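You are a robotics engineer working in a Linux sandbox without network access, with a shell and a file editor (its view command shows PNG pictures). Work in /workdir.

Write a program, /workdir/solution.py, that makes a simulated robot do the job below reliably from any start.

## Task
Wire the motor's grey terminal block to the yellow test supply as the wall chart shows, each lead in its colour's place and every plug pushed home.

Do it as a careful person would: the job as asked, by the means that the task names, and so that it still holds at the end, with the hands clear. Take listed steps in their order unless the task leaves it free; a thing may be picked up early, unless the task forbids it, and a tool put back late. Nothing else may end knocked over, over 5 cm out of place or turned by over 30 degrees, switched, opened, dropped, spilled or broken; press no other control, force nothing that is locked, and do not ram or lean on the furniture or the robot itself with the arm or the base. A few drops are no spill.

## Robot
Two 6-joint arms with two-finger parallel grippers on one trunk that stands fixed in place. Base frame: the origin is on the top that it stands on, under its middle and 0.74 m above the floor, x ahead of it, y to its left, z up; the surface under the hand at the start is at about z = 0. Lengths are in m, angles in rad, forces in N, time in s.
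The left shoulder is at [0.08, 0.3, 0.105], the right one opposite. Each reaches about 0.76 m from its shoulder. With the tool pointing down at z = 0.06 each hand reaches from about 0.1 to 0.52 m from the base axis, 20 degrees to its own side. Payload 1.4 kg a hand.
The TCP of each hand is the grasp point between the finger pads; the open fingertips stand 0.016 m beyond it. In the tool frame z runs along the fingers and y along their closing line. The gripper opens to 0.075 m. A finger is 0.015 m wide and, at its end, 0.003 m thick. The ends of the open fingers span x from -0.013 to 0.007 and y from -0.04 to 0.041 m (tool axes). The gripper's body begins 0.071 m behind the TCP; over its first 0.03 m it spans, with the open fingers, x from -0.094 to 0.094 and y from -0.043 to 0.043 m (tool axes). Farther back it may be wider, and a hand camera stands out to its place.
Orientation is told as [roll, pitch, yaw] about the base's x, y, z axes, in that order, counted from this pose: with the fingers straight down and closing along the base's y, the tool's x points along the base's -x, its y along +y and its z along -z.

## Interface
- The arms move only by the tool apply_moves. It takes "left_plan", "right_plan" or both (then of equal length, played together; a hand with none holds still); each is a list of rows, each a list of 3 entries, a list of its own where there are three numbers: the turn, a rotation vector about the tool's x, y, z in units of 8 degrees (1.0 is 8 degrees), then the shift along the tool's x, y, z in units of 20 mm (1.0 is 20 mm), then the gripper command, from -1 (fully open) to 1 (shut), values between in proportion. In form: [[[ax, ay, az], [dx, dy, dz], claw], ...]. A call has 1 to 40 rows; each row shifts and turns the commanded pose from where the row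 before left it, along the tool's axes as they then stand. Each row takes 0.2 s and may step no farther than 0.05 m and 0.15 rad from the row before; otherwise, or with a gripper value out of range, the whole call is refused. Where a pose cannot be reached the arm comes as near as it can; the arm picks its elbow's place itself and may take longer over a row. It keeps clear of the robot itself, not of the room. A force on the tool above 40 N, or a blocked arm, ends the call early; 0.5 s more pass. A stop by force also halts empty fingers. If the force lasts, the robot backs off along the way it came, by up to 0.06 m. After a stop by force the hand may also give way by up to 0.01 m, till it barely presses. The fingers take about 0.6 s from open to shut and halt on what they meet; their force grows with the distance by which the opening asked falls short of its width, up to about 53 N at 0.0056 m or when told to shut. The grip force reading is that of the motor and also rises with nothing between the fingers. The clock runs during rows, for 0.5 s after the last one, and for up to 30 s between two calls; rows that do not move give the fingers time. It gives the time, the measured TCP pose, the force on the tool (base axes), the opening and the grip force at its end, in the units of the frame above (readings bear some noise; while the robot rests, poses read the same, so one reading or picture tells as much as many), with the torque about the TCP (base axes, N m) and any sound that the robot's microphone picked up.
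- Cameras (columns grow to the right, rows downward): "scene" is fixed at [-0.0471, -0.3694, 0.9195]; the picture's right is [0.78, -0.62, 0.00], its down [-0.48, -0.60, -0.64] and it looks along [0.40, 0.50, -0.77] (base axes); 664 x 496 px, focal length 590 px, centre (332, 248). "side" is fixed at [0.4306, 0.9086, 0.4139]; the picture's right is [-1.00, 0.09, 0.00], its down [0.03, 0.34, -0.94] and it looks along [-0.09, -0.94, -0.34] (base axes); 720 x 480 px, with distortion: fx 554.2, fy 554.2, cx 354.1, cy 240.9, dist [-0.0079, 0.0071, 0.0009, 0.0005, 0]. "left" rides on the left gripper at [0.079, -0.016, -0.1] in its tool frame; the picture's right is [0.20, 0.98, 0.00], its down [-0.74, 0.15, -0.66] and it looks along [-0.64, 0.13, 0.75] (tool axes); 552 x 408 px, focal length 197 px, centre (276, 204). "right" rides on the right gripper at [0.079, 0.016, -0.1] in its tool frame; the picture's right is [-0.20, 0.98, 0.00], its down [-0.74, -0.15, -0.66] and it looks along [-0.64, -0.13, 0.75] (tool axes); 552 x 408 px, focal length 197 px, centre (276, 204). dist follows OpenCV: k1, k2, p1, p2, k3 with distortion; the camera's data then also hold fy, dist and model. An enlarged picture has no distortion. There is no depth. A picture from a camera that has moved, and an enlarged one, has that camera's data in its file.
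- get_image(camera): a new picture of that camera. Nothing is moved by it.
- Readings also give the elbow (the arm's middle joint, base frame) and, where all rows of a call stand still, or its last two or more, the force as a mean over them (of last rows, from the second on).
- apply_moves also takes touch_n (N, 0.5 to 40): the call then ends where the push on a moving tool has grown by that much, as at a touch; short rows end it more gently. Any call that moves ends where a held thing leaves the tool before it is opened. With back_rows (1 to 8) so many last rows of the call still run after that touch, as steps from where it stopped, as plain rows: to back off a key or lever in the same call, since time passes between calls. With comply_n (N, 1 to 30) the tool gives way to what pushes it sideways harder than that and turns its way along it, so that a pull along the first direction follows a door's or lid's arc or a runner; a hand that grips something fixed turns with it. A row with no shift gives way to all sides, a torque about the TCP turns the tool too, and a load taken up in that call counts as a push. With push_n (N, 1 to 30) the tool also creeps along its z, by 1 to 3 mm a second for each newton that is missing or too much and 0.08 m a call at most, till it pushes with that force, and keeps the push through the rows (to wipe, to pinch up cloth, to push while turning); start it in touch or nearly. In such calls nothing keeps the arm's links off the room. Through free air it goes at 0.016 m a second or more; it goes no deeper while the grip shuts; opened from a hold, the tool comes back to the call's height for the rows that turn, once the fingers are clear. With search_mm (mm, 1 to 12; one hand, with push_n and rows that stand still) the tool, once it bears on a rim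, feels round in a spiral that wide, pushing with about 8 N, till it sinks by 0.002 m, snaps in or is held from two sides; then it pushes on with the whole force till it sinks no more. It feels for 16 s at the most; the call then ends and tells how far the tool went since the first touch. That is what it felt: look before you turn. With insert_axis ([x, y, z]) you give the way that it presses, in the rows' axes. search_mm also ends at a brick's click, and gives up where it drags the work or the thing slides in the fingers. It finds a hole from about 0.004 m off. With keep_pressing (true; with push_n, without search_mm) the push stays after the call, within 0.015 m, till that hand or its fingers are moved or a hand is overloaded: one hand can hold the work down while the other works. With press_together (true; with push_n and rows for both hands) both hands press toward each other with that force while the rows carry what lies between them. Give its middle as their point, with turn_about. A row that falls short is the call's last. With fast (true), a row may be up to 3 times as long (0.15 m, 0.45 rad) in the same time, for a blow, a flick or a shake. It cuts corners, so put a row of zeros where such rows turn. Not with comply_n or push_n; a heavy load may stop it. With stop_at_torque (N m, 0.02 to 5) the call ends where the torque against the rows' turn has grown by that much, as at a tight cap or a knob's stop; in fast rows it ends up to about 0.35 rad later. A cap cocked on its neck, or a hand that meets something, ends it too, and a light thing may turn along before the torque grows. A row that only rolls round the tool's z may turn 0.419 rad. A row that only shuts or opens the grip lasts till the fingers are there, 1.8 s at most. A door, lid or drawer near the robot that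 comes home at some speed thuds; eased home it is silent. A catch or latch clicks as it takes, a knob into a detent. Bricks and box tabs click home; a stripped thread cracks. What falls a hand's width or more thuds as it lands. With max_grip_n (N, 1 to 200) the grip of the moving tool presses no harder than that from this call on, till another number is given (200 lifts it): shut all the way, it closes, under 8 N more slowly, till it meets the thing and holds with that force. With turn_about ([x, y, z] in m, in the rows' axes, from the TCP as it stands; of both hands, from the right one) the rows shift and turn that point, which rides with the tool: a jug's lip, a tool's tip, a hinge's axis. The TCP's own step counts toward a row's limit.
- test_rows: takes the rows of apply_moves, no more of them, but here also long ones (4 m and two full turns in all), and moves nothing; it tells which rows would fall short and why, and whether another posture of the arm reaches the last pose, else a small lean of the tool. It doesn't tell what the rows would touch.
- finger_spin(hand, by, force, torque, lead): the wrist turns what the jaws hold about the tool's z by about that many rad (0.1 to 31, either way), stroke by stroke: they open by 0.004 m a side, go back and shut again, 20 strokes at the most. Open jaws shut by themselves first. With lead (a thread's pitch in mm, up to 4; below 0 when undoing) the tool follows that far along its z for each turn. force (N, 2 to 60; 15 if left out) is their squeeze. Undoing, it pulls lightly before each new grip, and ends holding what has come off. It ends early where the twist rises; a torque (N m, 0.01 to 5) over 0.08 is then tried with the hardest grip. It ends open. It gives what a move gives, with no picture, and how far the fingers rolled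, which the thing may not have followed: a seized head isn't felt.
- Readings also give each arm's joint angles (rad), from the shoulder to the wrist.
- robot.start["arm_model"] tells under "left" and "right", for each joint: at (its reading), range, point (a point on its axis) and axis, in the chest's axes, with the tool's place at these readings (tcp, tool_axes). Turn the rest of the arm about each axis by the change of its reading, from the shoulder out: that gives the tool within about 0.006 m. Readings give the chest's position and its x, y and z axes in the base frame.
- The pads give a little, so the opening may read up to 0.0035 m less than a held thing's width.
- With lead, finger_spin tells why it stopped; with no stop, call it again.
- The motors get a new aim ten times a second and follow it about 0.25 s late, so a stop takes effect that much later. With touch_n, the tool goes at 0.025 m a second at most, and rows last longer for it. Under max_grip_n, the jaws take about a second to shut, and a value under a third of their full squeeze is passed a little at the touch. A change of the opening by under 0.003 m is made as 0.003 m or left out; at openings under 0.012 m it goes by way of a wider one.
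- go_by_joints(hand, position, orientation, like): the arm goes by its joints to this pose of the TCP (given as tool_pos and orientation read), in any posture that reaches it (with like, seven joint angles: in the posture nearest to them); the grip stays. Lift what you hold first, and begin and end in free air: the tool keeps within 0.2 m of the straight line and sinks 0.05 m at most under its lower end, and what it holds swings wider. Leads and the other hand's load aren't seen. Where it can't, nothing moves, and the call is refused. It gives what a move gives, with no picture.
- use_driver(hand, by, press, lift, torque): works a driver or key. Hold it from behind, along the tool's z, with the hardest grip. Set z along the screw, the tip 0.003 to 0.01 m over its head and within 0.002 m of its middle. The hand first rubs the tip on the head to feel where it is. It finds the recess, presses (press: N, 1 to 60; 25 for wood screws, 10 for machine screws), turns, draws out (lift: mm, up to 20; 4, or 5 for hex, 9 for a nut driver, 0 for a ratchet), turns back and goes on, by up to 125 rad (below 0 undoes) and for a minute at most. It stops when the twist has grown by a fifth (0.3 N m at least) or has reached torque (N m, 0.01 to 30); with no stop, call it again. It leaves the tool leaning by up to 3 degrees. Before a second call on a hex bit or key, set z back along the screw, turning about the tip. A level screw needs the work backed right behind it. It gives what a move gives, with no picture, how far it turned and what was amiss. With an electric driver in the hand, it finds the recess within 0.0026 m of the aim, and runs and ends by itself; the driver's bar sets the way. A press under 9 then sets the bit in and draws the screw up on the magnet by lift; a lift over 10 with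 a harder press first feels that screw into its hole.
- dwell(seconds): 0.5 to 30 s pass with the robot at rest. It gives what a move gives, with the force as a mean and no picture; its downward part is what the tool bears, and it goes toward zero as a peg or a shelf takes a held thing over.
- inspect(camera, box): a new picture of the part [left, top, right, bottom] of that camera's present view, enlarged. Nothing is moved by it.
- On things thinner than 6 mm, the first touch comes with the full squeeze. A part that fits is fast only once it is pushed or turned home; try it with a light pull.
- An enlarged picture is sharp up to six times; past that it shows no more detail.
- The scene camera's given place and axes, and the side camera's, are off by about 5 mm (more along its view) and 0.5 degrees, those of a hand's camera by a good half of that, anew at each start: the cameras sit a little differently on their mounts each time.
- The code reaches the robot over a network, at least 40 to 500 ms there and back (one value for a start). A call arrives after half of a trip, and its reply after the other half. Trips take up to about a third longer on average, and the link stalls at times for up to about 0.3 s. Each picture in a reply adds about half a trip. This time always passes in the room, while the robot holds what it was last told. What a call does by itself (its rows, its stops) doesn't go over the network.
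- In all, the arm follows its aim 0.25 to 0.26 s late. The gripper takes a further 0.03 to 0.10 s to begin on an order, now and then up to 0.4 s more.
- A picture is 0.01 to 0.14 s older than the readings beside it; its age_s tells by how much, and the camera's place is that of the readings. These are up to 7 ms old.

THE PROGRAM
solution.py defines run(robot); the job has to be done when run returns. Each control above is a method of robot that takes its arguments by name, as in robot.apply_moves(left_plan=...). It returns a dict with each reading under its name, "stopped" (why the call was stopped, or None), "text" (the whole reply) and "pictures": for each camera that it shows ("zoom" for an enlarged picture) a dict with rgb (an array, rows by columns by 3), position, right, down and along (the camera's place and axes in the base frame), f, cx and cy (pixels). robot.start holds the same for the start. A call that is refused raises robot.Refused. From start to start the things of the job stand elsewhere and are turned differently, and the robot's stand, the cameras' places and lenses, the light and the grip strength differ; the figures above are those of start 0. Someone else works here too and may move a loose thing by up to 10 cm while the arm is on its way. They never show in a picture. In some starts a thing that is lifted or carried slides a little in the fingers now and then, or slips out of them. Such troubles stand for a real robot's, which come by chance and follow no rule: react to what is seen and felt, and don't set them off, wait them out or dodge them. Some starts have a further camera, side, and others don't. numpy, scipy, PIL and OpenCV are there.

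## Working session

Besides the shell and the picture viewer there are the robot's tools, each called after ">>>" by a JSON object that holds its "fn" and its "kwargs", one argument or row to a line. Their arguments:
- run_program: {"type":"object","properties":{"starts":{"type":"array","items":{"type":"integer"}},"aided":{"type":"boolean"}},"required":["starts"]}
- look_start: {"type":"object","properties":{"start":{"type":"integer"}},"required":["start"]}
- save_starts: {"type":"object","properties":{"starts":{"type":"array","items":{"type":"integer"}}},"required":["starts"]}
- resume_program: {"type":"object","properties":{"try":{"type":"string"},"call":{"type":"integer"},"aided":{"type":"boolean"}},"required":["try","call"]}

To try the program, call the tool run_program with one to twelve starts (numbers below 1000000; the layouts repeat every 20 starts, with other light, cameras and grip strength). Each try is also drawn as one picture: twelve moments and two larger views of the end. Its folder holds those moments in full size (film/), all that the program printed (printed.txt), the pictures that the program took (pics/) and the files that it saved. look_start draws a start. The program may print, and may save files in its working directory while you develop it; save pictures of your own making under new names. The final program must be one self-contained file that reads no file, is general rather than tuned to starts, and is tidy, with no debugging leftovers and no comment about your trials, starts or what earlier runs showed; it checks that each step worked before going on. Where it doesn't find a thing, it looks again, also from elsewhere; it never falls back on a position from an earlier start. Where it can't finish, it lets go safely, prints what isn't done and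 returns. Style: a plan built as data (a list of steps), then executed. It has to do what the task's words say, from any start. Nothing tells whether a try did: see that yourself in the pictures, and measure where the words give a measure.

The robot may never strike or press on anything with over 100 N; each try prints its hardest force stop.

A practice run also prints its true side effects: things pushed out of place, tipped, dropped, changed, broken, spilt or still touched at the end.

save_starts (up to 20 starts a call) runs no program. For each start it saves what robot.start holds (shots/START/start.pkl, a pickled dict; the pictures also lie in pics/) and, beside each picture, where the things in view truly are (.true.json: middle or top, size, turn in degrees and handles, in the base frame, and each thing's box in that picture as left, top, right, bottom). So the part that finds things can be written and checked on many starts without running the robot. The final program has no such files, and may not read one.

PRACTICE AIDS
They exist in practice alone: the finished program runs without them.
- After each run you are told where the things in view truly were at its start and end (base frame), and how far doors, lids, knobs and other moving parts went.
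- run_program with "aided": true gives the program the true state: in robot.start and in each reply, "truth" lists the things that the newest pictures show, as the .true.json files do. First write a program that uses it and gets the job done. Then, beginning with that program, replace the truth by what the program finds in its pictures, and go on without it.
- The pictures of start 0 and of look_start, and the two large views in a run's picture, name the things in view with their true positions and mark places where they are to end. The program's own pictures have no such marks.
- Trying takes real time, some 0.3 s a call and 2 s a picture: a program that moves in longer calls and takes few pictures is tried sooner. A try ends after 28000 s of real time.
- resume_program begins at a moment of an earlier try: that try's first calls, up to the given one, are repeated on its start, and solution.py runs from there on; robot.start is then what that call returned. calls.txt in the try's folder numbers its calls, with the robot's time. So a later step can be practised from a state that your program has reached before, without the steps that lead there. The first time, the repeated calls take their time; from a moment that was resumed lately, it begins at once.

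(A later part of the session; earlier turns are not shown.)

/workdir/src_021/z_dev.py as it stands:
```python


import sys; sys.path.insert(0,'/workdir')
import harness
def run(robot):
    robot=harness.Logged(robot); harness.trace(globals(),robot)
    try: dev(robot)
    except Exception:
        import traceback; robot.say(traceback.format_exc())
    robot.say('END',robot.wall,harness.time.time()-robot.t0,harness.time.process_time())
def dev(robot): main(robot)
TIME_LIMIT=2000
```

```bash
cd /workdir; cat src/g_handler.py
```

```text
# ---------------------------------------------------------------------------- handling the leads

Grasp = namedtuple('Grasp', 'cost joints opening tilt')
Find = namedtuple('Find', 'plug grasp clutter crossed')
EASY, PIN_HOLD, THINNEST = 1.5, BODY_LENGTH + 0.011, 0.0003


def axes_around(axis):
    """Steep tool axes whose fingers close across this axis, and the axis' tilt in their plane."""
    first = unit(np.cross(UP, axis) + [1e-3, 0, 0])
    swing, tilt = grid(np.radians(np.arange(0, 360, 10)), np.radians(np.arange(-180, 180, 7.5)))
    y = unit(np.outer(np.cos(swing), first) + np.outer(np.sin(swing), np.cross(axis, first)))
    across = np.cross(y, axis)
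    axes = stack(np.outer(np.sin(tilt), axis) + np.cos(tilt)[:, None] * across, y,
                 np.outer(np.cos(tilt), axis) - np.sin(tilt)[:, None] * across)
    steep = axes[:, 2, 2] < -0.7
    return Rotation.from_matrix(axes[steep]).as_matrix(), tilt[steep]


def spaced(points, gap, count):
    """The first points that keep this gap from one another."""
    chosen = []
    for point in points:
        if len(chosen) < count and all(np.linalg.norm((point - other)[:2]) > gap for other in chosen):
            chosen.append(point)
    return chosen


class Handler(Worker):
    """Picks plugs up, and moves leads by their cords."""

    def __init__(self, robot, hand):
        super().__init__(robot, hand)
        self.colour = self.held = self.cord_side = self.tail = None
        self.tried = defaultdict(list)

    def anchor(self, colour):
        """Where the lead is plugged in, or None."""
        names = [name for name, plugged in self.bench.plugged.items() if plugged == colour]
        return self.bench.socket(names[0]) + 0.011 * UP if names else None

    def tension(self, points, trail=0.0):
        """How far the points lie beyond what the lead easily spans, held so far from its loose end."""
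        if self.tail is None:
            return np.zeros(points.shape[:-1])
        return np.maximum(np.linalg.norm(points - self.tail, axis=-1) - 0.8 * (CORD_LENGTH - trail), 0)

    def crowding(self, points, colour, reach):
        """How near the leads of other colours lie to each of the points, from 0 to 1."""
        leads = np.vstack([self.leads[other] for other in COLOURS if other != colour] + [[9, 9, 9]])
        return np.maximum(1 - cKDTree(leads[:, :2]).query(points[..., :2])[0] / reach, 0)

    def failures(self, colour, part, points):
        """How often this part of the lead was reached for at each of the points, and still lies there."""
        return sum(np.linalg.norm((points - other)[..., :2], axis=-1) < 0.015 for other in self.tried[colour, part])

    def clutter(self, views, middle, reach):
        """The views' masks, and for each colour the points that its lead takes up."""
        paints = [paint(view, self.white, view.scale(middle)) for view in views]
        points = {colour: hull(views, [masks[colour] for masks in paints], middle, reach) for colour in COLOURS}
        return paints, {colour: some[self.bench.space(some) > 0.003] for colour, some in points.items()}

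    def examine(self, colour, guess):
        """The plug near the guess with its best grasp, or None if there is no plug."""
        for count in (3, 4):
            views = self.look_around(guess, 0.055, count)
            if len(views) < 2:
                continue
            paints, clutter = self.clutter(views, guess, 0.05)
            plug, quality, sure = fit_plug(views, [masks[colour] for masks in paints], guess)
            if quality < 0.5:
                return None
            if quality > 0.66 and sure > 0.7:
                for own in {colour, 'black'}:
                    clutter[own] = clutter[own][~np.any([plug.covers(view, clutter[own]) for view in views], 0)]
                if abs(plug.axis[2]) < 0.15 and plug.middle[2] < BODY_RADIUS + 0.006:
                    plug = Plug(np.r_[plug.middle[:2], BODY_RADIUS], unit(plug.axis * [1, 1, 0]), plug.boss)
                points = np.vstack(list(clutter.values()))
                over = from_segment(points, plug.along(0) + 0.007 * UP, plug.tip() + 0.004 * UP) < 0.006
                return Find(plug, self.plan_grasp(plug, points, HOLD), points, over.sum() > 8)
            guess = plug.middle
        return None

    def trouble_with(self, colour, find):
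        """How hard the plug is to take; infinite if it has no grasp, or has resisted twice."""
        failures = self.failures(colour, 'rear', find.plug.middle)
        if not find.grasp or failures > 1:
            return np.inf
        return find.grasp.cost + 1.5 * find.crossed + 3 * find.plug.axis[2] + 2 * failures

    def find_plugs(self, colour, count):
        """The lead's loose plugs at so many of the guessed places, up to one that is easy to take."""
        known = [self.bench.socket(name) for name in self.bench.plugged]
        finds, loose = [], 2 if self.anchor(colour) is None else 1
        for guess in self.guesses[colour][:count]:
            find = self.examine(colour, guess)
            if find and all(np.linalg.norm((find.plug.middle - other)[:2]) > 0.012 for other in known):
                known.append(find.plug.middle)
                finds.append(find)
                if len(finds) == loose or self.trouble_with(colour, find) < EASY:
                    break
        return sorted(finds, key=lambda find: self.trouble_with(colour, find))

    def best_grasp(self, point, axes, tilts, cost, clutter, openings, clear=0.0):
        """Of the tool's axes with the pads at the point, the cheapest with room for the fingers.

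        Clutter within clear of their middle plane stays untouched when they shut.
        """
        arm = self.arm
        places = point - apply(axes, PAD)
        ends = stack(*grid(FINGER[0, 1:3], (-0.01, 0.01), FINGER[0, 0]))
        sunk = np.maximum(-(places[:, None] + ends @ np.swapaxes(axes, 1, 2))[..., 2].min(1), 0)
        places = places + sunk[:, None] * UP
        q = arm.inverse(places, axes)
        margin = np.minimum(arm.margin(q), arm.margin(arm.inverse(places + 0.03 * UP, axes)))
        cost = (cost + 2 * (1 + axes[:, 2, 2]) + 2 * np.abs(axes[:, 2, 1]) + 150 * sunk
                + 5 * np.maximum(0.12 - margin, 0) + 3 * np.maximum(1.1 - q[:, 2], 0))
        best = None
        usable = np.flatnonzero((margin > 0.04) & (sunk < 0.0035))
        for k, (worse, opening) in product(usable[np.argsort(cost[usable])][:150], enumerate(openings)):
            outline = arm.outline(q[k], opening)
            room = min(self.bench.clearance(outline), outline[-len(PALM):, 2].min() - 0.012)
            local = (clutter - places[k]) @ axes[k]
            caught = np.sum(fingers_meet(local, opening, 0.0015) & (np.abs(local[:, 1]) > clear))
            total = cost[k] + 0.4 * worse + caught / 10 + 300 * max(0.005 - room, 0)
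            if room > 0.0015 and caught < 28 and (best is None or total < best.cost):
                best = Grasp(total, q[k], opening, tilts[k])
        return best

    def plan_grasp(self, plug, clutter, hold):
        """How to take the plug so far from its rear, or None."""
        axes, tilts = axes_around(plug.axis)
        sideways, facing = np.abs(axes[:, :, 1] @ plug.boss), np.cross(axes[:, :, 1], plug.axis) @ plug.boss
        boss = plug.outlet() - np.outer((0, 0.004, 0.008), plug.boss) + np.sign(hold - BOSS_FROM_REAR) * 0.0024 * plug.axis
        cost = 1.0 * fingers_meet((boss - plug.along(hold)) @ axes + PAD, 0.02, 0).any(1) * (sideways > 0.4)
        if hold == PIN_HOLD:
            return self.best_grasp(plug.along(hold), axes, tilts, 2 * cost + (tilts > 0), clutter, (0.021,))
        cost += (0.25 * np.abs(tilts - 0.26) + 1.5 * np.maximum(-1.3 - tilts, 0) + 0.8 * (1 - sideways)
                 + 3 * np.maximum(facing - 0.6, 0))
        fit = (tilts > -1.6) & (tilts < 1.85)
        return self.best_grasp(plug.along(hold), axes[fit], tilts[fit], cost[fit], clutter, (0.026, 0.021), 0.004)

    def way_up(self, q):
        """The steepest way up that keeps in the plane of the fingers."""
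        closing = self.arm.forward(q)[1][:, 1]
        return unit(UP - closing[2] * closing)

    def reach_for(self, grasp):
        self.arm.grip(grasp.opening)
        self.approach(grasp.joints, 0.07 * self.way_up(grasp.joints), stop=0.03)

    def close_on(self, q):
        """From just above, bring the open fingers down to q and shut them; returns the width."""
        arm, up = self.arm, self.way_up(q)
        place, axes = arm.forward(q)
        goal = place + axes @ PAD
        arm.settle(arm.shifted(q, 0.026 * up))
        for within, above in ((0.001, 0.006), (0.0006, -0.005 if goal[2] < 0.011 else 0)):
            arm.trim(PAD, goal, up, within)
            arm.glide(arm.line(arm.aim, up * ((goal - arm.place_of(PAD))[2] / up[2] + above), step=0.006))
        return arm.grip(0, 20)

    def rise(self, height, aside=0 * UP):
        """Lift the fingers' ends to this height."""
        q = self.arm.joints()
        lift = max(height - self.arm.place_of(PAD)[2], 0.005)
        self.arm.glide(self.arm.line(q, lift * self.way_up(q) + aside))

    def take(self, colour, find):
        """Grip the plug by its rear end."""
        arm, plug, grasp = self.arm, find.plug, find.grasp
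        self.reach_for(grasp)
        view = self.camera.zoom(plug.middle, 0.035)
        seen, quality = refit_plug(view, paint(view, self.white, view.scale(plug.middle))[colour], plug)
        if quality < 0.45:
            raise Trouble('the plug has moved')
        place, axes = arm.forward(grasp.joints)
        spin = turn(2, heading(seen.axis) - heading(plug.axis))
        q = arm.inverse(seen.along(HOLD) + spin @ (place - plug.along(HOLD)), spin @ axes)
        if arm.margin(q) < 0.01:
            raise Trouble('the plug is out of reach')
        self.close_on(q)
        self.check_grip()
        arm.grip(0)
        self.carry(colour, plug.middle)
        self.cord_side = plug.boss @ axes[:, 1]
        self.take_hold(held_plug(np.array([grasp.tilt, 0, 0, HOLD, 0])))

    def pick(self, colour, find):
        """Take the plug and lift it, drawing it from under a cord that crosses it."""
        self.tried[colour, 'rear'].append(find.plug.middle)
        self.take(colour, find)
        back = -0.045 * find.plug.axis * [1, 1, 0]
        if find.crossed and self.bench.clearance(self.arm.outline(self.arm.aim, 0.013) + back + 0.015 * UP) > 0.005:
            self.rise(find.plug.middle[2] + 0.015, back)
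        self.rise(max(0.09, find.plug.middle[2] + 0.05))
        self.check_grip()
        self.tried[colour, 'rear'].pop()

    def carry(self, colour, place):
        """Note that the lead is held at its end that lay here, and where its other end is."""
        self.guesses[colour] = [guess for guess in self.guesses[colour] if np.linalg.norm((guess - place)[:2]) > 0.03]
        self.colour, self.tail = colour, self.anchor(colour)
        if self.tail is None and self.guesses[colour]:
            self.tail = self.guesses[colour][0]

    def take_hold(self, held):
        self.held = held
        self.load = np.array([held.tip(), held.along(BODY_LENGTH)])

    def check_grip(self):
        if not 0.0095 < self.arm.reading('grip_width') < 0.0142:
            raise Trouble('the plug is not between the fingers')

    def follow_cord(self, colour, plug):
        """The lead's points and how far along it they lie from the plug, or from a loose end."""
        points, anchor = self.leads[colour], self.anchor(colour)
        if len(points) < 10:
            raise Trouble('the lead is not found')
        gaps = distance_matrix(points, points)
        steps = gaps * np.where(gaps > 0.012, 3, 1)

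        def along(start):
            away = np.linalg.norm((points - start)[:, :2], axis=1)
            return away.min() + dijkstra(steps, indices=np.argmin(away))

        if plug:
            return points, along(plug.outlet())
        reach = along(points[np.argmax((gaps < 0.1).sum(1))] if anchor is None else anchor)
        return points, along(points[np.argmax(reach * (reach < 1.2 * CORD_LENGTH))])

    def plan_pinch(self, colour, guess):
        """How to take the cord near the guess, or None."""
        views = self.look_around(guess, 0.05, count=4)
        if len(views) < 2:
            return None
        clutter = self.clutter(views, guess, 0.04)[1]
        own, grasps = clutter.pop(colour), []
        away = np.linalg.norm((own - guess) * [1, 1, 0.5], axis=1)
        for point in spaced(own[np.argsort(away)][:np.sum(away < 0.04)], 0.006, 12):
            near = own[np.linalg.norm((own - point) * [1, 1, 0.6], axis=1) < 0.009]
            middle = near.mean(0)
            spreads, ways = np.linalg.eigh(np.cov(near[:, :2].T, bias=True))
            if len(near) < 10 or spreads[0] > 0.0022 ** 2 or spreads[1] < 0.0035 ** 2:
                continue
            axis = np.r_[ways[:, 1], 0]
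            others = np.vstack([*clutter.values(), own[np.abs((own - middle) @ np.cross(UP, axis)) > 0.006]])
            axes, tilts = axes_around(axis)
            cost = 20 * np.linalg.norm(middle - guess) + 4 * np.abs(axes[:, 2, 1])
            pad = np.r_[middle[:2], max(middle[2] - 0.004, BODY_RADIUS)]
            grasps.append(self.best_grasp(pad, axes, tilts, cost, others, (0.02,)))
        return min(filter(None, grasps), key=lambda grasp: grasp.cost, default=None)

    def cord_grasp(self, colour, plug):
        """How to take the cord near the plug or near a loose end, how far from that end, and where that is."""
        points, trails = self.follow_cord(colour, plug)
        out = np.linalg.norm(points - self.arm.base, axis=1)
        cost = (10 * np.abs(trails - 0.06) + 100 * np.maximum(0.035 - trails, 0)
                + 60 * np.maximum(np.abs(out - 0.33) - 0.16, 0) + 100 * np.maximum(0.025 - self.bench.space(points), 0)
                + self.crowding(points, colour, 0.02) + self.failures(colour, 'cord', points))
        for guess in spaced(points[np.argsort(cost)], 0.03, 3):
            self.tried[colour, 'cord'].append(guess)
            grasp = self.plan_pinch(colour, guess)
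            if grasp:
                trail = trails[np.argmin(np.linalg.norm(points - guess, axis=1))]
                return grasp, min(trail, CORD_LENGTH / 2), points[np.argmin(trails)]
        raise Trouble('the cord cannot be taken')

    def fetch(self, colour, finds):
        """Move a plug that cannot be taken by its rear into the open, by its pin or else by its cord."""
        for find in finds:
            grasp, trail, end = self.plan_grasp(find.plug, find.clutter, PIN_HOLD), 0.03, find.plug.middle
            if grasp and not self.failures(colour, 'pin', end):
                self.tried[colour, 'pin'].append(end)
                break
        else:
            turn_of = len(self.tried[colour, 'cord'])
            grasp, trail, end = self.cord_grasp(colour, finds[turn_of % len(finds)].plug if finds else None)
        self.reach_for(grasp)
        if not THINNEST < self.close_on(grasp.joints) < 0.015:
            raise Trouble('the lead is not between the fingers')
        self.carry(colour, end)
        self.rise(min(trail, 0.08) + 0.08)
        self.lay_down(trail)

    def lay_down(self, trail=0.0):
        """Put down in the open the plug that is held, or that trails the fingers by so much; returns where."""
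        arm, bench, colour = self.arm, self.bench, self.colour
        out, yaw, way = grid(np.arange(0.23, 0.39, 0.025), np.radians(np.arange(-90, 91, 6)), np.arange(8) * np.pi / 4)
        spots = arm.base + out[:, None] * level(yaw)
        hang = min(trail, 0.08)
        ends, above = spots + hang * level(way), spots + (hang + 0.06) * UP
        rest = np.vstack([self.leads[colour], arm.place_of(PAD)]).mean(0) if self.tail is None else self.tail
        axes = turn(2, yaw + arm.aim[5]) @ HANG
        low = 0.012 + 0 * yaw if self.held is None else np.maximum(0.012, 0.003 - axes[:, 2] @ (self.held.tip() - PAD))
        q = arm.inverse(ends + low[:, None] * UP - apply(axes, PAD), axes)
        others = np.vstack([*self.guesses[colour], *self.tried[colour, 'rear'], *self.tried[colour, 'pin'], 9 * UP])
        cost = (40 * np.maximum(0.07 - bench.space(spots), 0) + 60 * np.maximum(0.05 - bench.space(ends), 0)
                + 3 * self.crowding(spots, colour, 0.06) + 30 * self.tension(above, trail)
                + 30 * np.maximum(0.07 - distance_matrix(spots, others).min(1), 0)
                + 3 * np.linalg.norm(spots - bench.middle(), axis=1) + np.linalg.norm(spots - arm.place_of(PAD), axis=1)
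                - 0.5 * dot(level(way), unit(rest - spots)) + 20 * np.maximum(0.1 - arm.margin(q), 0))
        best = np.argmin(cost)
        self.guesses[colour].insert(0, spots[best] + BODY_RADIUS * UP)
        self.approach(q[best], above[best] - ends[best])
        self.let_go()
        return spots[best]

    def let_go(self):
        self.arm.relax()
        self.arm.grip(0.026)
        self.held, self.colour, self.load = None, None, np.zeros((0, 3))
        self.rise(max(0.09, self.arm.place_of(PAD)[2] + 0.04))

    def recover(self, snagged=False):
        """Lay down what the hand still holds, or else set it down where it is, and lift the hand.

        The end of a lead that has snagged is not taken again from where it is laid.
        """
        arm, colour = self.arm, self.colour
        if colour and arm.reading('grip_width') > THINNEST:
            with suppress(Trouble, arm.robot.Refused):
                self.rise(0.12)
                spot = self.lay_down()
                for part in ('rear', 'rear', 'pin') * snagged:
                    self.tried[colour, part].append(spot)
                return
            with suppress(Trouble, arm.robot.Refused):
                arm.glide(arm.line(arm.joints(), -max(self.room(arm.joints(), layer=0), 0.002) * UP))
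        with suppress(Trouble, arm.robot.Refused):
            self.let_go()
```

```bash
cd /workdir; cat src/h_wirer.py src/i_plan.py src/z_dev.py
```

```text
# ---------------------------------------------------------------------------- plugging in

PIVOT_HEIGHT = 0.009
TOUCH_DEPTH = 0.0033  # how far below a surface the pin's tip is reckoned to be when it stands on it
PUSH = [  # the force (N), how deep the pin must be for it (m), and how far the hand rocks (rad)
    (8, -1, 0), (13, -1, 0), (17, 0.006, 0), (20, 0.009, 0), (24, 0.009, 0), (28, 0.009, 0),
    (26, 0.009, 0.03), (30, 0.009, 0.05), (32, 0.009, 0.08)]
ROCKING = level(np.arange(15) * np.pi / 6) * np.r_[0.5, np.ones(12), 0.5, 0][:, None]
PECKS = [(0, 0), (0, 0), (0.001, 0), (0, 0.001), (-0.001, 0), (0, -0.001)]  # along and across the line of sight
SWEEPS = [0, 2.3, -0.8]  # the ways to brush a cord off a socket, as angles from the front


def upright_axes(axis, roll):
    """The tool's axes with which an axis in the tool points straight down, for each roll."""
    hung = HANG @ axis
    return turn(2, roll) @ from_vector(unit(np.cross(hung, -UP) + 1e-12) * np.arccos(-hung[2])) @ HANG


def tilt_of(held):
    return np.arctan2(held.axis[0], held.axis[2])


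class Wirer(Handler):
    """Turns plugs upright and plugs them in."""

    def __init__(self, robot, hand):
        super().__init__(robot, hand)
        self.held_views = []

    def see_held(self, box, tilts, least, fresh=False):
        """Measure how the plug sits in the fingers, from this view and the earlier ones."""
        self.check_grip()
        view = self.camera.take(box).moved(*self.camera.mount())
        self.held_views = ([] if fresh else self.held_views[-2:]) + [view]
        masks = [paint(view, self.white, 2.5 * view.scale(PAD))[self.colour] for view in self.held_views]
        held, quality = fit_held(self.held_views, masks, np.radians(tilts))
        if quality > least:
            self.take_hold(held)
        return quality > least

    def pivot_path(self, contact, inward, side, leans, slants):
        """The joints that bring the pin to the contact, right the plug about it, and then the tool."""
        lean = np.interp((0, 0, 0, 0, 0.1, 0.35, 0.6, 0.85, 1), (0, 1), leans)[:, None]
        slant = np.interp((0, 0, 0.22, 0.47, 0.72, 0.9, 1, 1, 1), (0, 1), slants)[:, None]
        x, z = side * (np.cos(lean) * inward - np.sin(lean) * UP), -np.cos(lean) * UP - np.sin(lean) * inward
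        axes = stack(x, np.cross(z, x), z)
        pads = contact - np.linalg.norm(self.held.tip() - PAD) * (np.sin(slant) * inward - np.cos(slant) * UP)
        pads[0] -= 0.012 * inward
        return self.arm.inverse(pads - apply(axes, PAD), axes)

    def plan_pivot(self, target):
        """The best path on any rack that turns the plug in the fingers to the target tilt."""
        arm, tilt, best = self.arm, tilt_of(self.held), None
        side, sweep = (1 if tilt > target else -1), abs(tilt - target)
        firsts = [slant for slant in np.radians([45, 35, 54, 62, 25, 72]) if abs(side * tilt - slant) < 0.95]
        for rack, facing, along, (worse, first), last in product(
                self.bench.racks, (-1, 1), np.arange(-0.06, 0.061, 0.01), enumerate(firsts[:4]), np.radians([12, 24])):
            first = min(first, last + sweep)
            inward = facing * level(rack.pose[3] + np.pi / 2)
            contact = np.r_[rack.pose[:2], PIVOT_HEIGHT] + along * level(rack.pose[3]) - (RACK_WIDTH / 2 + PIN_RADIUS) * inward
            path = self.pivot_path(contact, inward, side, (side * tilt - first, side * target - last), (first, last))
            margin = arm.margin(path).min()
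            if margin < 0.05 or not rack.proven:
                continue
            outline = arm.outline(path, 0.013)
            room = min(self.bench.clearance(outline).min(), outline[..., 2].min() - 0.008)
            ground = contact - np.outer(np.arange(-0.01, 0.05, 0.01), inward)
            cost = (10 * max(0.2 - margin, 0) + 100 * max(0.02 - room, 0) + 3 * max(1.1 - path[:, 2].min(), 0)
                    + 0.3 * worse + 50 * self.tension(contact)
                    + 2 * self.crowding(ground, self.colour, 0.03).max() + 2 * np.linalg.norm(contact - arm.place_of(PAD)))
            if room > 0.004 and (best is None or cost < best[0]):
                best = cost, path, contact, inward
        if best is None:
            raise Trouble('no rack can be reached to turn the plug on')
        return best[1:]

    def loosen(self):
        """Ease the grip so far that the plug can turn in it."""
        for _ in range(3):
            self.arm.grip(0, 6)
            if self.arm.reading('gripper_force') < 13:
                return
            self.arm.grip(0)

    def pivot(self, target):
        """Lean the pin on a rack with a light grip, so that the plug turns in the fingers."""
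        arm, lever = self.arm, np.linalg.norm(self.held.tip() - PAD)
        path, contact, inward = self.plan_pivot(target)
        places, axes = arm.forward(path)
        gaps = (contact - places - axes @ PAD) @ inward
        self.approach(path[0], 0.06 * UP)
        self.loosen()
        force = lift = 0.0
        for count in range(len(path) + 1):
            before, after = np.minimum((count, count + 1), len(path) - 1)
            pad, rates = arm.place_of(PAD), inward @ arm.jacobian(path[after], PAD)
            gap = (contact - pad) @ inward
            lack = 0.8 * (gap - gaps[before]) / (rates @ (rates / STIFFNESS))
            force = np.clip(force + lack + 2 * (count == 1), 0, 8 * (count > 0))
            height = PIVOT_HEIGHT + np.sqrt(lever ** 2 - np.clip(gap, 0, gaps[1]) ** 2)
            lift = np.clip(lift + 0.5 * (height - pad[2]), -0.012, 0.008)
            goal = arm.shifted(path[after], lift * UP)
            arm.glide([goal + share * (path[before] - path[after]) for share in (2 / 3, 1 / 3, 0)], force * rates)
        arm.relax()
        arm.grip(0)
        self.take_hold(held_plug(np.array([target, 0, 0, HOLD, 0])))
        arm.glide(arm.line(arm.joints(), 0.005 * UP - 0.015 * inward))
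        self.rise(0.1)

    def plan_insertion(self, held, socket):
        """The cost and the tool's axes for putting the plug, held like this, into the socket."""
        arm = self.arm
        axes = upright_axes(held.axis, np.radians(np.arange(0, 360, 5)))
        hover, touch, home = (arm.inverse(socket + height * UP - apply(axes, held.tip()), axes)
                              for height in (0.02, 0, -PIN_LENGTH))
        margin = np.min([arm.margin(q) for q in (hover, touch, home)], 0)
        room = self.bench.clearance(arm.outline(home, 0.026))
        cord = self.cord_side * axes[:, :, 1] @ self.bench.front()
        rim = socket + DISC_RADIUS * level(np.arange(8) * np.pi / 4) + 0.002 * UP
        cost = (1 - cord + 15 * np.maximum(0.15 - margin, 0) + 100 * np.maximum(0.01 - room, 0)
                + 8 * np.maximum(1.25 - touch[:, 2], 0) + 3 * self.bench.hides(self.camera.pose(touch)[0][:, None], rim).mean(1))
        cost[(margin < 0.04) | (room < 0.003) | (touch[:, 2] < 1.0)] = np.inf
        return cost.min(), axes[np.argmin(cost)]

    def turn_upright(self, name):
        """Turn the plug in the fingers until the socket can be reached with it upright."""
        socket = self.bench.socket(name)
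        targets = np.radians([16, 20, 24, 28, 32, 36])
        costs = [np.mean([self.plan_insertion(held_plug(np.array([target + off, 0, 0, HOLD, 0])), socket)[0]
                          for off in (-0.06, 0.06)]) + 4 * target for target in targets]
        for tries_left in (3, 2, 1, 0):
            for again in (False, True):
                if again:
                    yaw = self.arm.aim[0] + 0.2 * np.sign(heading(socket - self.arm.base) - self.arm.aim[0])
                    self.travel(self.arm.inverse(self.arm.base + 0.25 * level(yaw) + 0.15 * UP,
                                                 turn(2, yaw) @ turn(1, -0.3) @ HANG))
                if self.see_held(HAND_BOX, np.arange(-120, 121, 4), 0.4, fresh=True) or tries_left == 3:
                    break
            else:
                raise Trouble('the plug is not seen in the fingers')
            if 0.08 < tilt_of(self.held) < 0.72 and self.plan_insertion(self.held, socket)[0] < np.inf:
                return
            if tries_left:
                self.pivot(targets[np.argmin(costs) if tilt_of(self.held) > -0.6 else 0])
        raise Trouble('the plug does not turn upright')

    def see_socket(self, socket):
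        """Where the socket shows from here; where it was known to be if it is hidden."""
        seen, quality = fit_socket(self.camera.zoom(socket, 0.02), socket, 0.006)
        return seen if quality > 0.3 else socket

    def see_pin(self, fresh=False):
        tilts = np.degrees(tilt_of(self.held)) + np.arange(-24, 25, 3)
        return self.see_held(HELD_BOX, tilts, 0.5, fresh)

    def hover(self, socket):
        """Settle with the pin above the socket."""
        arm = self.arm
        cost, axes = self.plan_insertion(self.held, socket)
        if cost == np.inf:
            raise Trouble('the socket is out of reach')
        q = arm.inverse(socket - axes @ self.held.tip(), axes)
        q[1] += 0.02 / arm.jacobian(q, self.held.tip())[2, 1]
        if np.abs(q - arm.aim).max() > 0.3:
            self.approach(q, 0.015 * UP + 0.07 * self.bench.front())
        arm.settle(q)

    def line_up(self, socket):
        """Bring the pin above the socket by eye; returns where the socket shows."""
        for fresh in (True, False):
            self.hover(socket)
            if not self.see_pin(fresh):
                raise Trouble('the plug is not seen in the fingers')
            socket = self.see_socket(socket)
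        return socket

    def covered(self, socket):
        """Whether the cord of another lead runs across the socket."""
        view = self.camera.zoom(socket, 0.02)
        masks = paint(view, self.white, view.scale(socket))
        ring = view.project(socket + (DISC_RADIUS + 0.0025) * level(np.arange(72) * np.pi / 36))
        return any(np.mean(sample(masks[colour], ring) > 0.7) > 0.08 for colour in COLOURS if colour != self.colour)

    def sweep(self, socket, angle):
        """Draw the pin closely past the socket's mouth, to brush off a cord that lies there."""
        arm, tip, way = self.arm, self.held.tip(), turn(2, angle) @ self.bench.front()
        start = socket - 0.015 * way + 0.004 * np.cross(UP, way)
        arm.nod(tip, socket[2] + 0.015)
        arm.glide(arm.line(arm.joints(), (start - arm.place_of(tip)) * [1, 1, 0] + 0.001 * UP))
        for _ in range(3):
            arm.nod(tip, socket[2] - TOUCH_DEPTH + 0.0015)
            arm.glide(arm.line(arm.joints(), 0.016 * way, step=0.008))
        self.rise(arm.place_of(PAD)[2] + 0.025)

    def press(self, place, axes, force, rock=0.0):
        """Press down along the pin, which stands at this place; tells whether the plug snapped home."""
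        arm, tip = self.arm, self.held.tip()
        axes = from_vector(rock * ROCKING if rock else ROCKING[-1:]) @ axes
        q = arm.inverse(np.r_[place[:2], arm.place_of(tip)[2]] - axes @ tip, axes)
        goals = q - force * arm.jacobian(q[-1], tip)[2] / STIFFNESS
        return 'snap' in arm.play(arm.through(*goals, step=0.008) + [goals[-1]])

    def push(self, place, axes):
        """Press ever harder, and straight once the pin is in; then ease off. Tells whether the plug is home."""
        arm, home = self.arm, False
        upright = from_vector(np.cross(axes @ turn(1, -0.012) @ self.held.axis, -UP)) @ axes
        for force, deep, rock in PUSH:
            off = arm.place_of(self.held.tip()) - place
            if home or -off[2] < deep or -off[2] < 0.009 and np.hypot(*off[:2]) > 0.003 + force / 6000:
                break
            axes = upright if deep > 0 else axes
            home = self.press(place, axes, force, rock)
        for force in (22, 15, 6, 0, -3, 0) if home else (force / 2, 5, 0):
            self.press(place, axes, force)
        return home

    def peck(self, socket, depth, lead):
        """Set the pin down where it shows in line with the socket's mouth, and push.

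        Returns whether the plug went home, and where the pin stands, from the point aimed at.
        """
        arm, tip = self.arm, self.held.tip()
        for _ in range(2):
            socket = self.see_socket(socket)
            sight = socket - self.camera.whole.place
            goal = socket - depth * sight / sight[2]
            if not arm.trim(tip, goal + lead):
                break
        arm.nod(tip, goal[2] - 0.002, tries=1)
        place, axes = arm.pose()
        home = self.push(np.r_[(place + axes @ tip)[:2], socket[2]], axes)
        arm.relax()
        return home, arm.place_of(tip) - goal

    def seek(self, socket):
        """Peck for the socket's mouth, learning from each miss; tells whether the plug went home."""
        arm, depth, drift = self.arm, TOUCH_DEPTH, 0 * UP
        arm.trim(self.held.tip(), socket, within=0.001)
        axes = turn(2, heading(socket - self.camera.whole.place))
        for count, aside in enumerate(PECKS):
            arm.nod(self.held.tip(), socket[2] + 0.007)
            self.see_pin(fresh=count > 0)
            lead = axes[:, :2] @ aside - drift
            home, off = self.peck(socket, depth, lead)
            if home or off[2] < -0.006:
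                return home
            depth = np.clip(depth + 0.0005 - off[2], 0.0015, 0.0065)
            drift += ((off - lead).clip(-0.002, 0.002) * [1, 1, 0] - drift) / (count + 1.4)
        return False

    def insert(self, name):
        """Guide the upright plug into the socket, push it home and let go."""
        socket, sweeps, misses = self.bench.socket(name), list(SWEEPS), 0
        while misses < 2:
            socket = self.line_up(socket)
            if sweeps and self.covered(socket):
                self.sweep(socket, sweeps.pop(0))
            elif self.seek(socket):
                self.bench.plugged[name] = self.colour
                return self.let_go()
            else:
                misses += 1
                self.rise(socket[2] + PIN_LENGTH + BODY_LENGTH + 0.015)
                if sweeps and misses < 2:
                    self.sweep(socket, sweeps.pop(0))
        raise Trouble('the plug does not go into the socket')

    def wire(self, colour, name):
        """Try to put a loose plug of this lead into the socket, or else to bring one within reach."""
        finds = self.find_plugs(colour, 2)
        if not finds or self.trouble_with(colour, finds[0]) > 2 * EASY:
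            self.survey()
            finds = self.find_plugs(colour, 4)
        if not finds or self.trouble_with(colour, finds[0]) == np.inf:
            return self.fetch(colour, finds)
        self.pick(colour, finds[0])
        self.turn_upright(name)
        self.guesses[colour] = [self.bench.socket(name) + 0.02 * UP]
        self.insert(name)
        self.guesses[colour] = []

    def stands_home(self, colour, name, spread):
        """Look whether the plug stands in its socket, all the way down."""
        top, views, sights = self.bench.socket(name) + BODY_LENGTH * UP, [], []
        middle = top - BODY_LENGTH / 2 * UP
        self.arm.grip(0)
        for aside in (-spread, spread):
            sight = self.look_at(top, 0.17, unit(-self.bench.front() + aside * level(self.bench.block.pose[3]) - UP), unlike=sights)
            sights += [] if sight is None else [sight]
            views.append(self.camera.zoom(middle, 0.035))
        gap, quality = fit_standing(views, [paint(view, self.white, view.scale(top))[colour] for view in views], middle)
        return quality > 0.4 and gap < 0.004

    def check(self, name):
        """Count a plug that does not stand home as loose, so that it is plugged in afresh."""
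        colour = self.bench.plugged[name]
        if not (self.stands_home(colour, name, 0.5) or self.stands_home(colour, name, 0.9)):
            del self.bench.plugged[name]
            self.guesses[colour] = [self.bench.socket(name) + 0.02 * UP]


# ---------------------------------------------------------------------------- the job

PREPARATION = [Wirer.find_sockets, Wirer.calibrate, Wirer.find_racks]
WIRING = [  # the chart, in an order that leaves no cord lying across a socket that is still to be used
    ('black', 'F2'), ('black', 'B1'), ('green', 'E'), ('blue', 'N'),
    ('brown', 'F1'), ('brown', 'L'), ('blue', 'B2'), ('green', 'FR'),
]
TRIES, TIME_LIMIT = 16, 7000


def prepare(robot):
    """Park the idle arm, and get the working arm to know the bench; None if it cannot."""
    idle = Arm(robot, 'right')
    idle.jump(rest_pose(idle, 0.7))
    for _ in range(3):
        try:
            wirer = Wirer(robot, 'left')
            for step in PREPARATION:
                step(wirer)
            return wirer
        except Exception as trouble:
            print(f'Getting to know the bench: {trouble}')
    return None


def execute(wirer, steps):
    """Do the steps; one that fails four times waits for the others. Checks all plugs at the end."""
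    tries, plugged = Counter(), wirer.bench.plugged
    while wirer.arm.reply['t'] < TIME_LIMIT:
        waiting = [(colour, name) for colour, name in steps if name not in plugged and tries[name] < TRIES]
        if not waiting:
            break
        colour, name = min(waiting, key=lambda step: tries[step[1]] // 4)
        tries[name] += 1
        try:
            wirer.wire(colour, name)
            if len(plugged) == len(steps):
                for socket in SOCKETS:
                    wirer.check(socket)
        except Exception as trouble:
            print(f'The {colour} lead to {name}: {trouble}')
            wirer.recover(isinstance(trouble, Snag))
    with suppress(Trouble, wirer.arm.robot.Refused):
        wirer.withdraw()
    return plugged


def run(robot):
    wirer = prepare(robot)
    plugged = execute(wirer, WIRING) if wirer else {}
    for colour, name in WIRING:
        if name not in plugged:
            print(f'Not done: the {colour} lead is not plugged into {name}.')


import sys; sys.path.insert(0,'/workdir')
import harness
main=run
def run(robot):
    robot=harness.Logged(robot); harness.trace(globals(),robot)
    try: dev(robot)
    except Exception:
        import traceback; robot.say(traceback.format_exc())
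    robot.say('END',robot.wall,harness.time.time()-robot.t0,harness.time.process_time())
def dev(robot): main(robot)
TIME_LIMIT=2600
```

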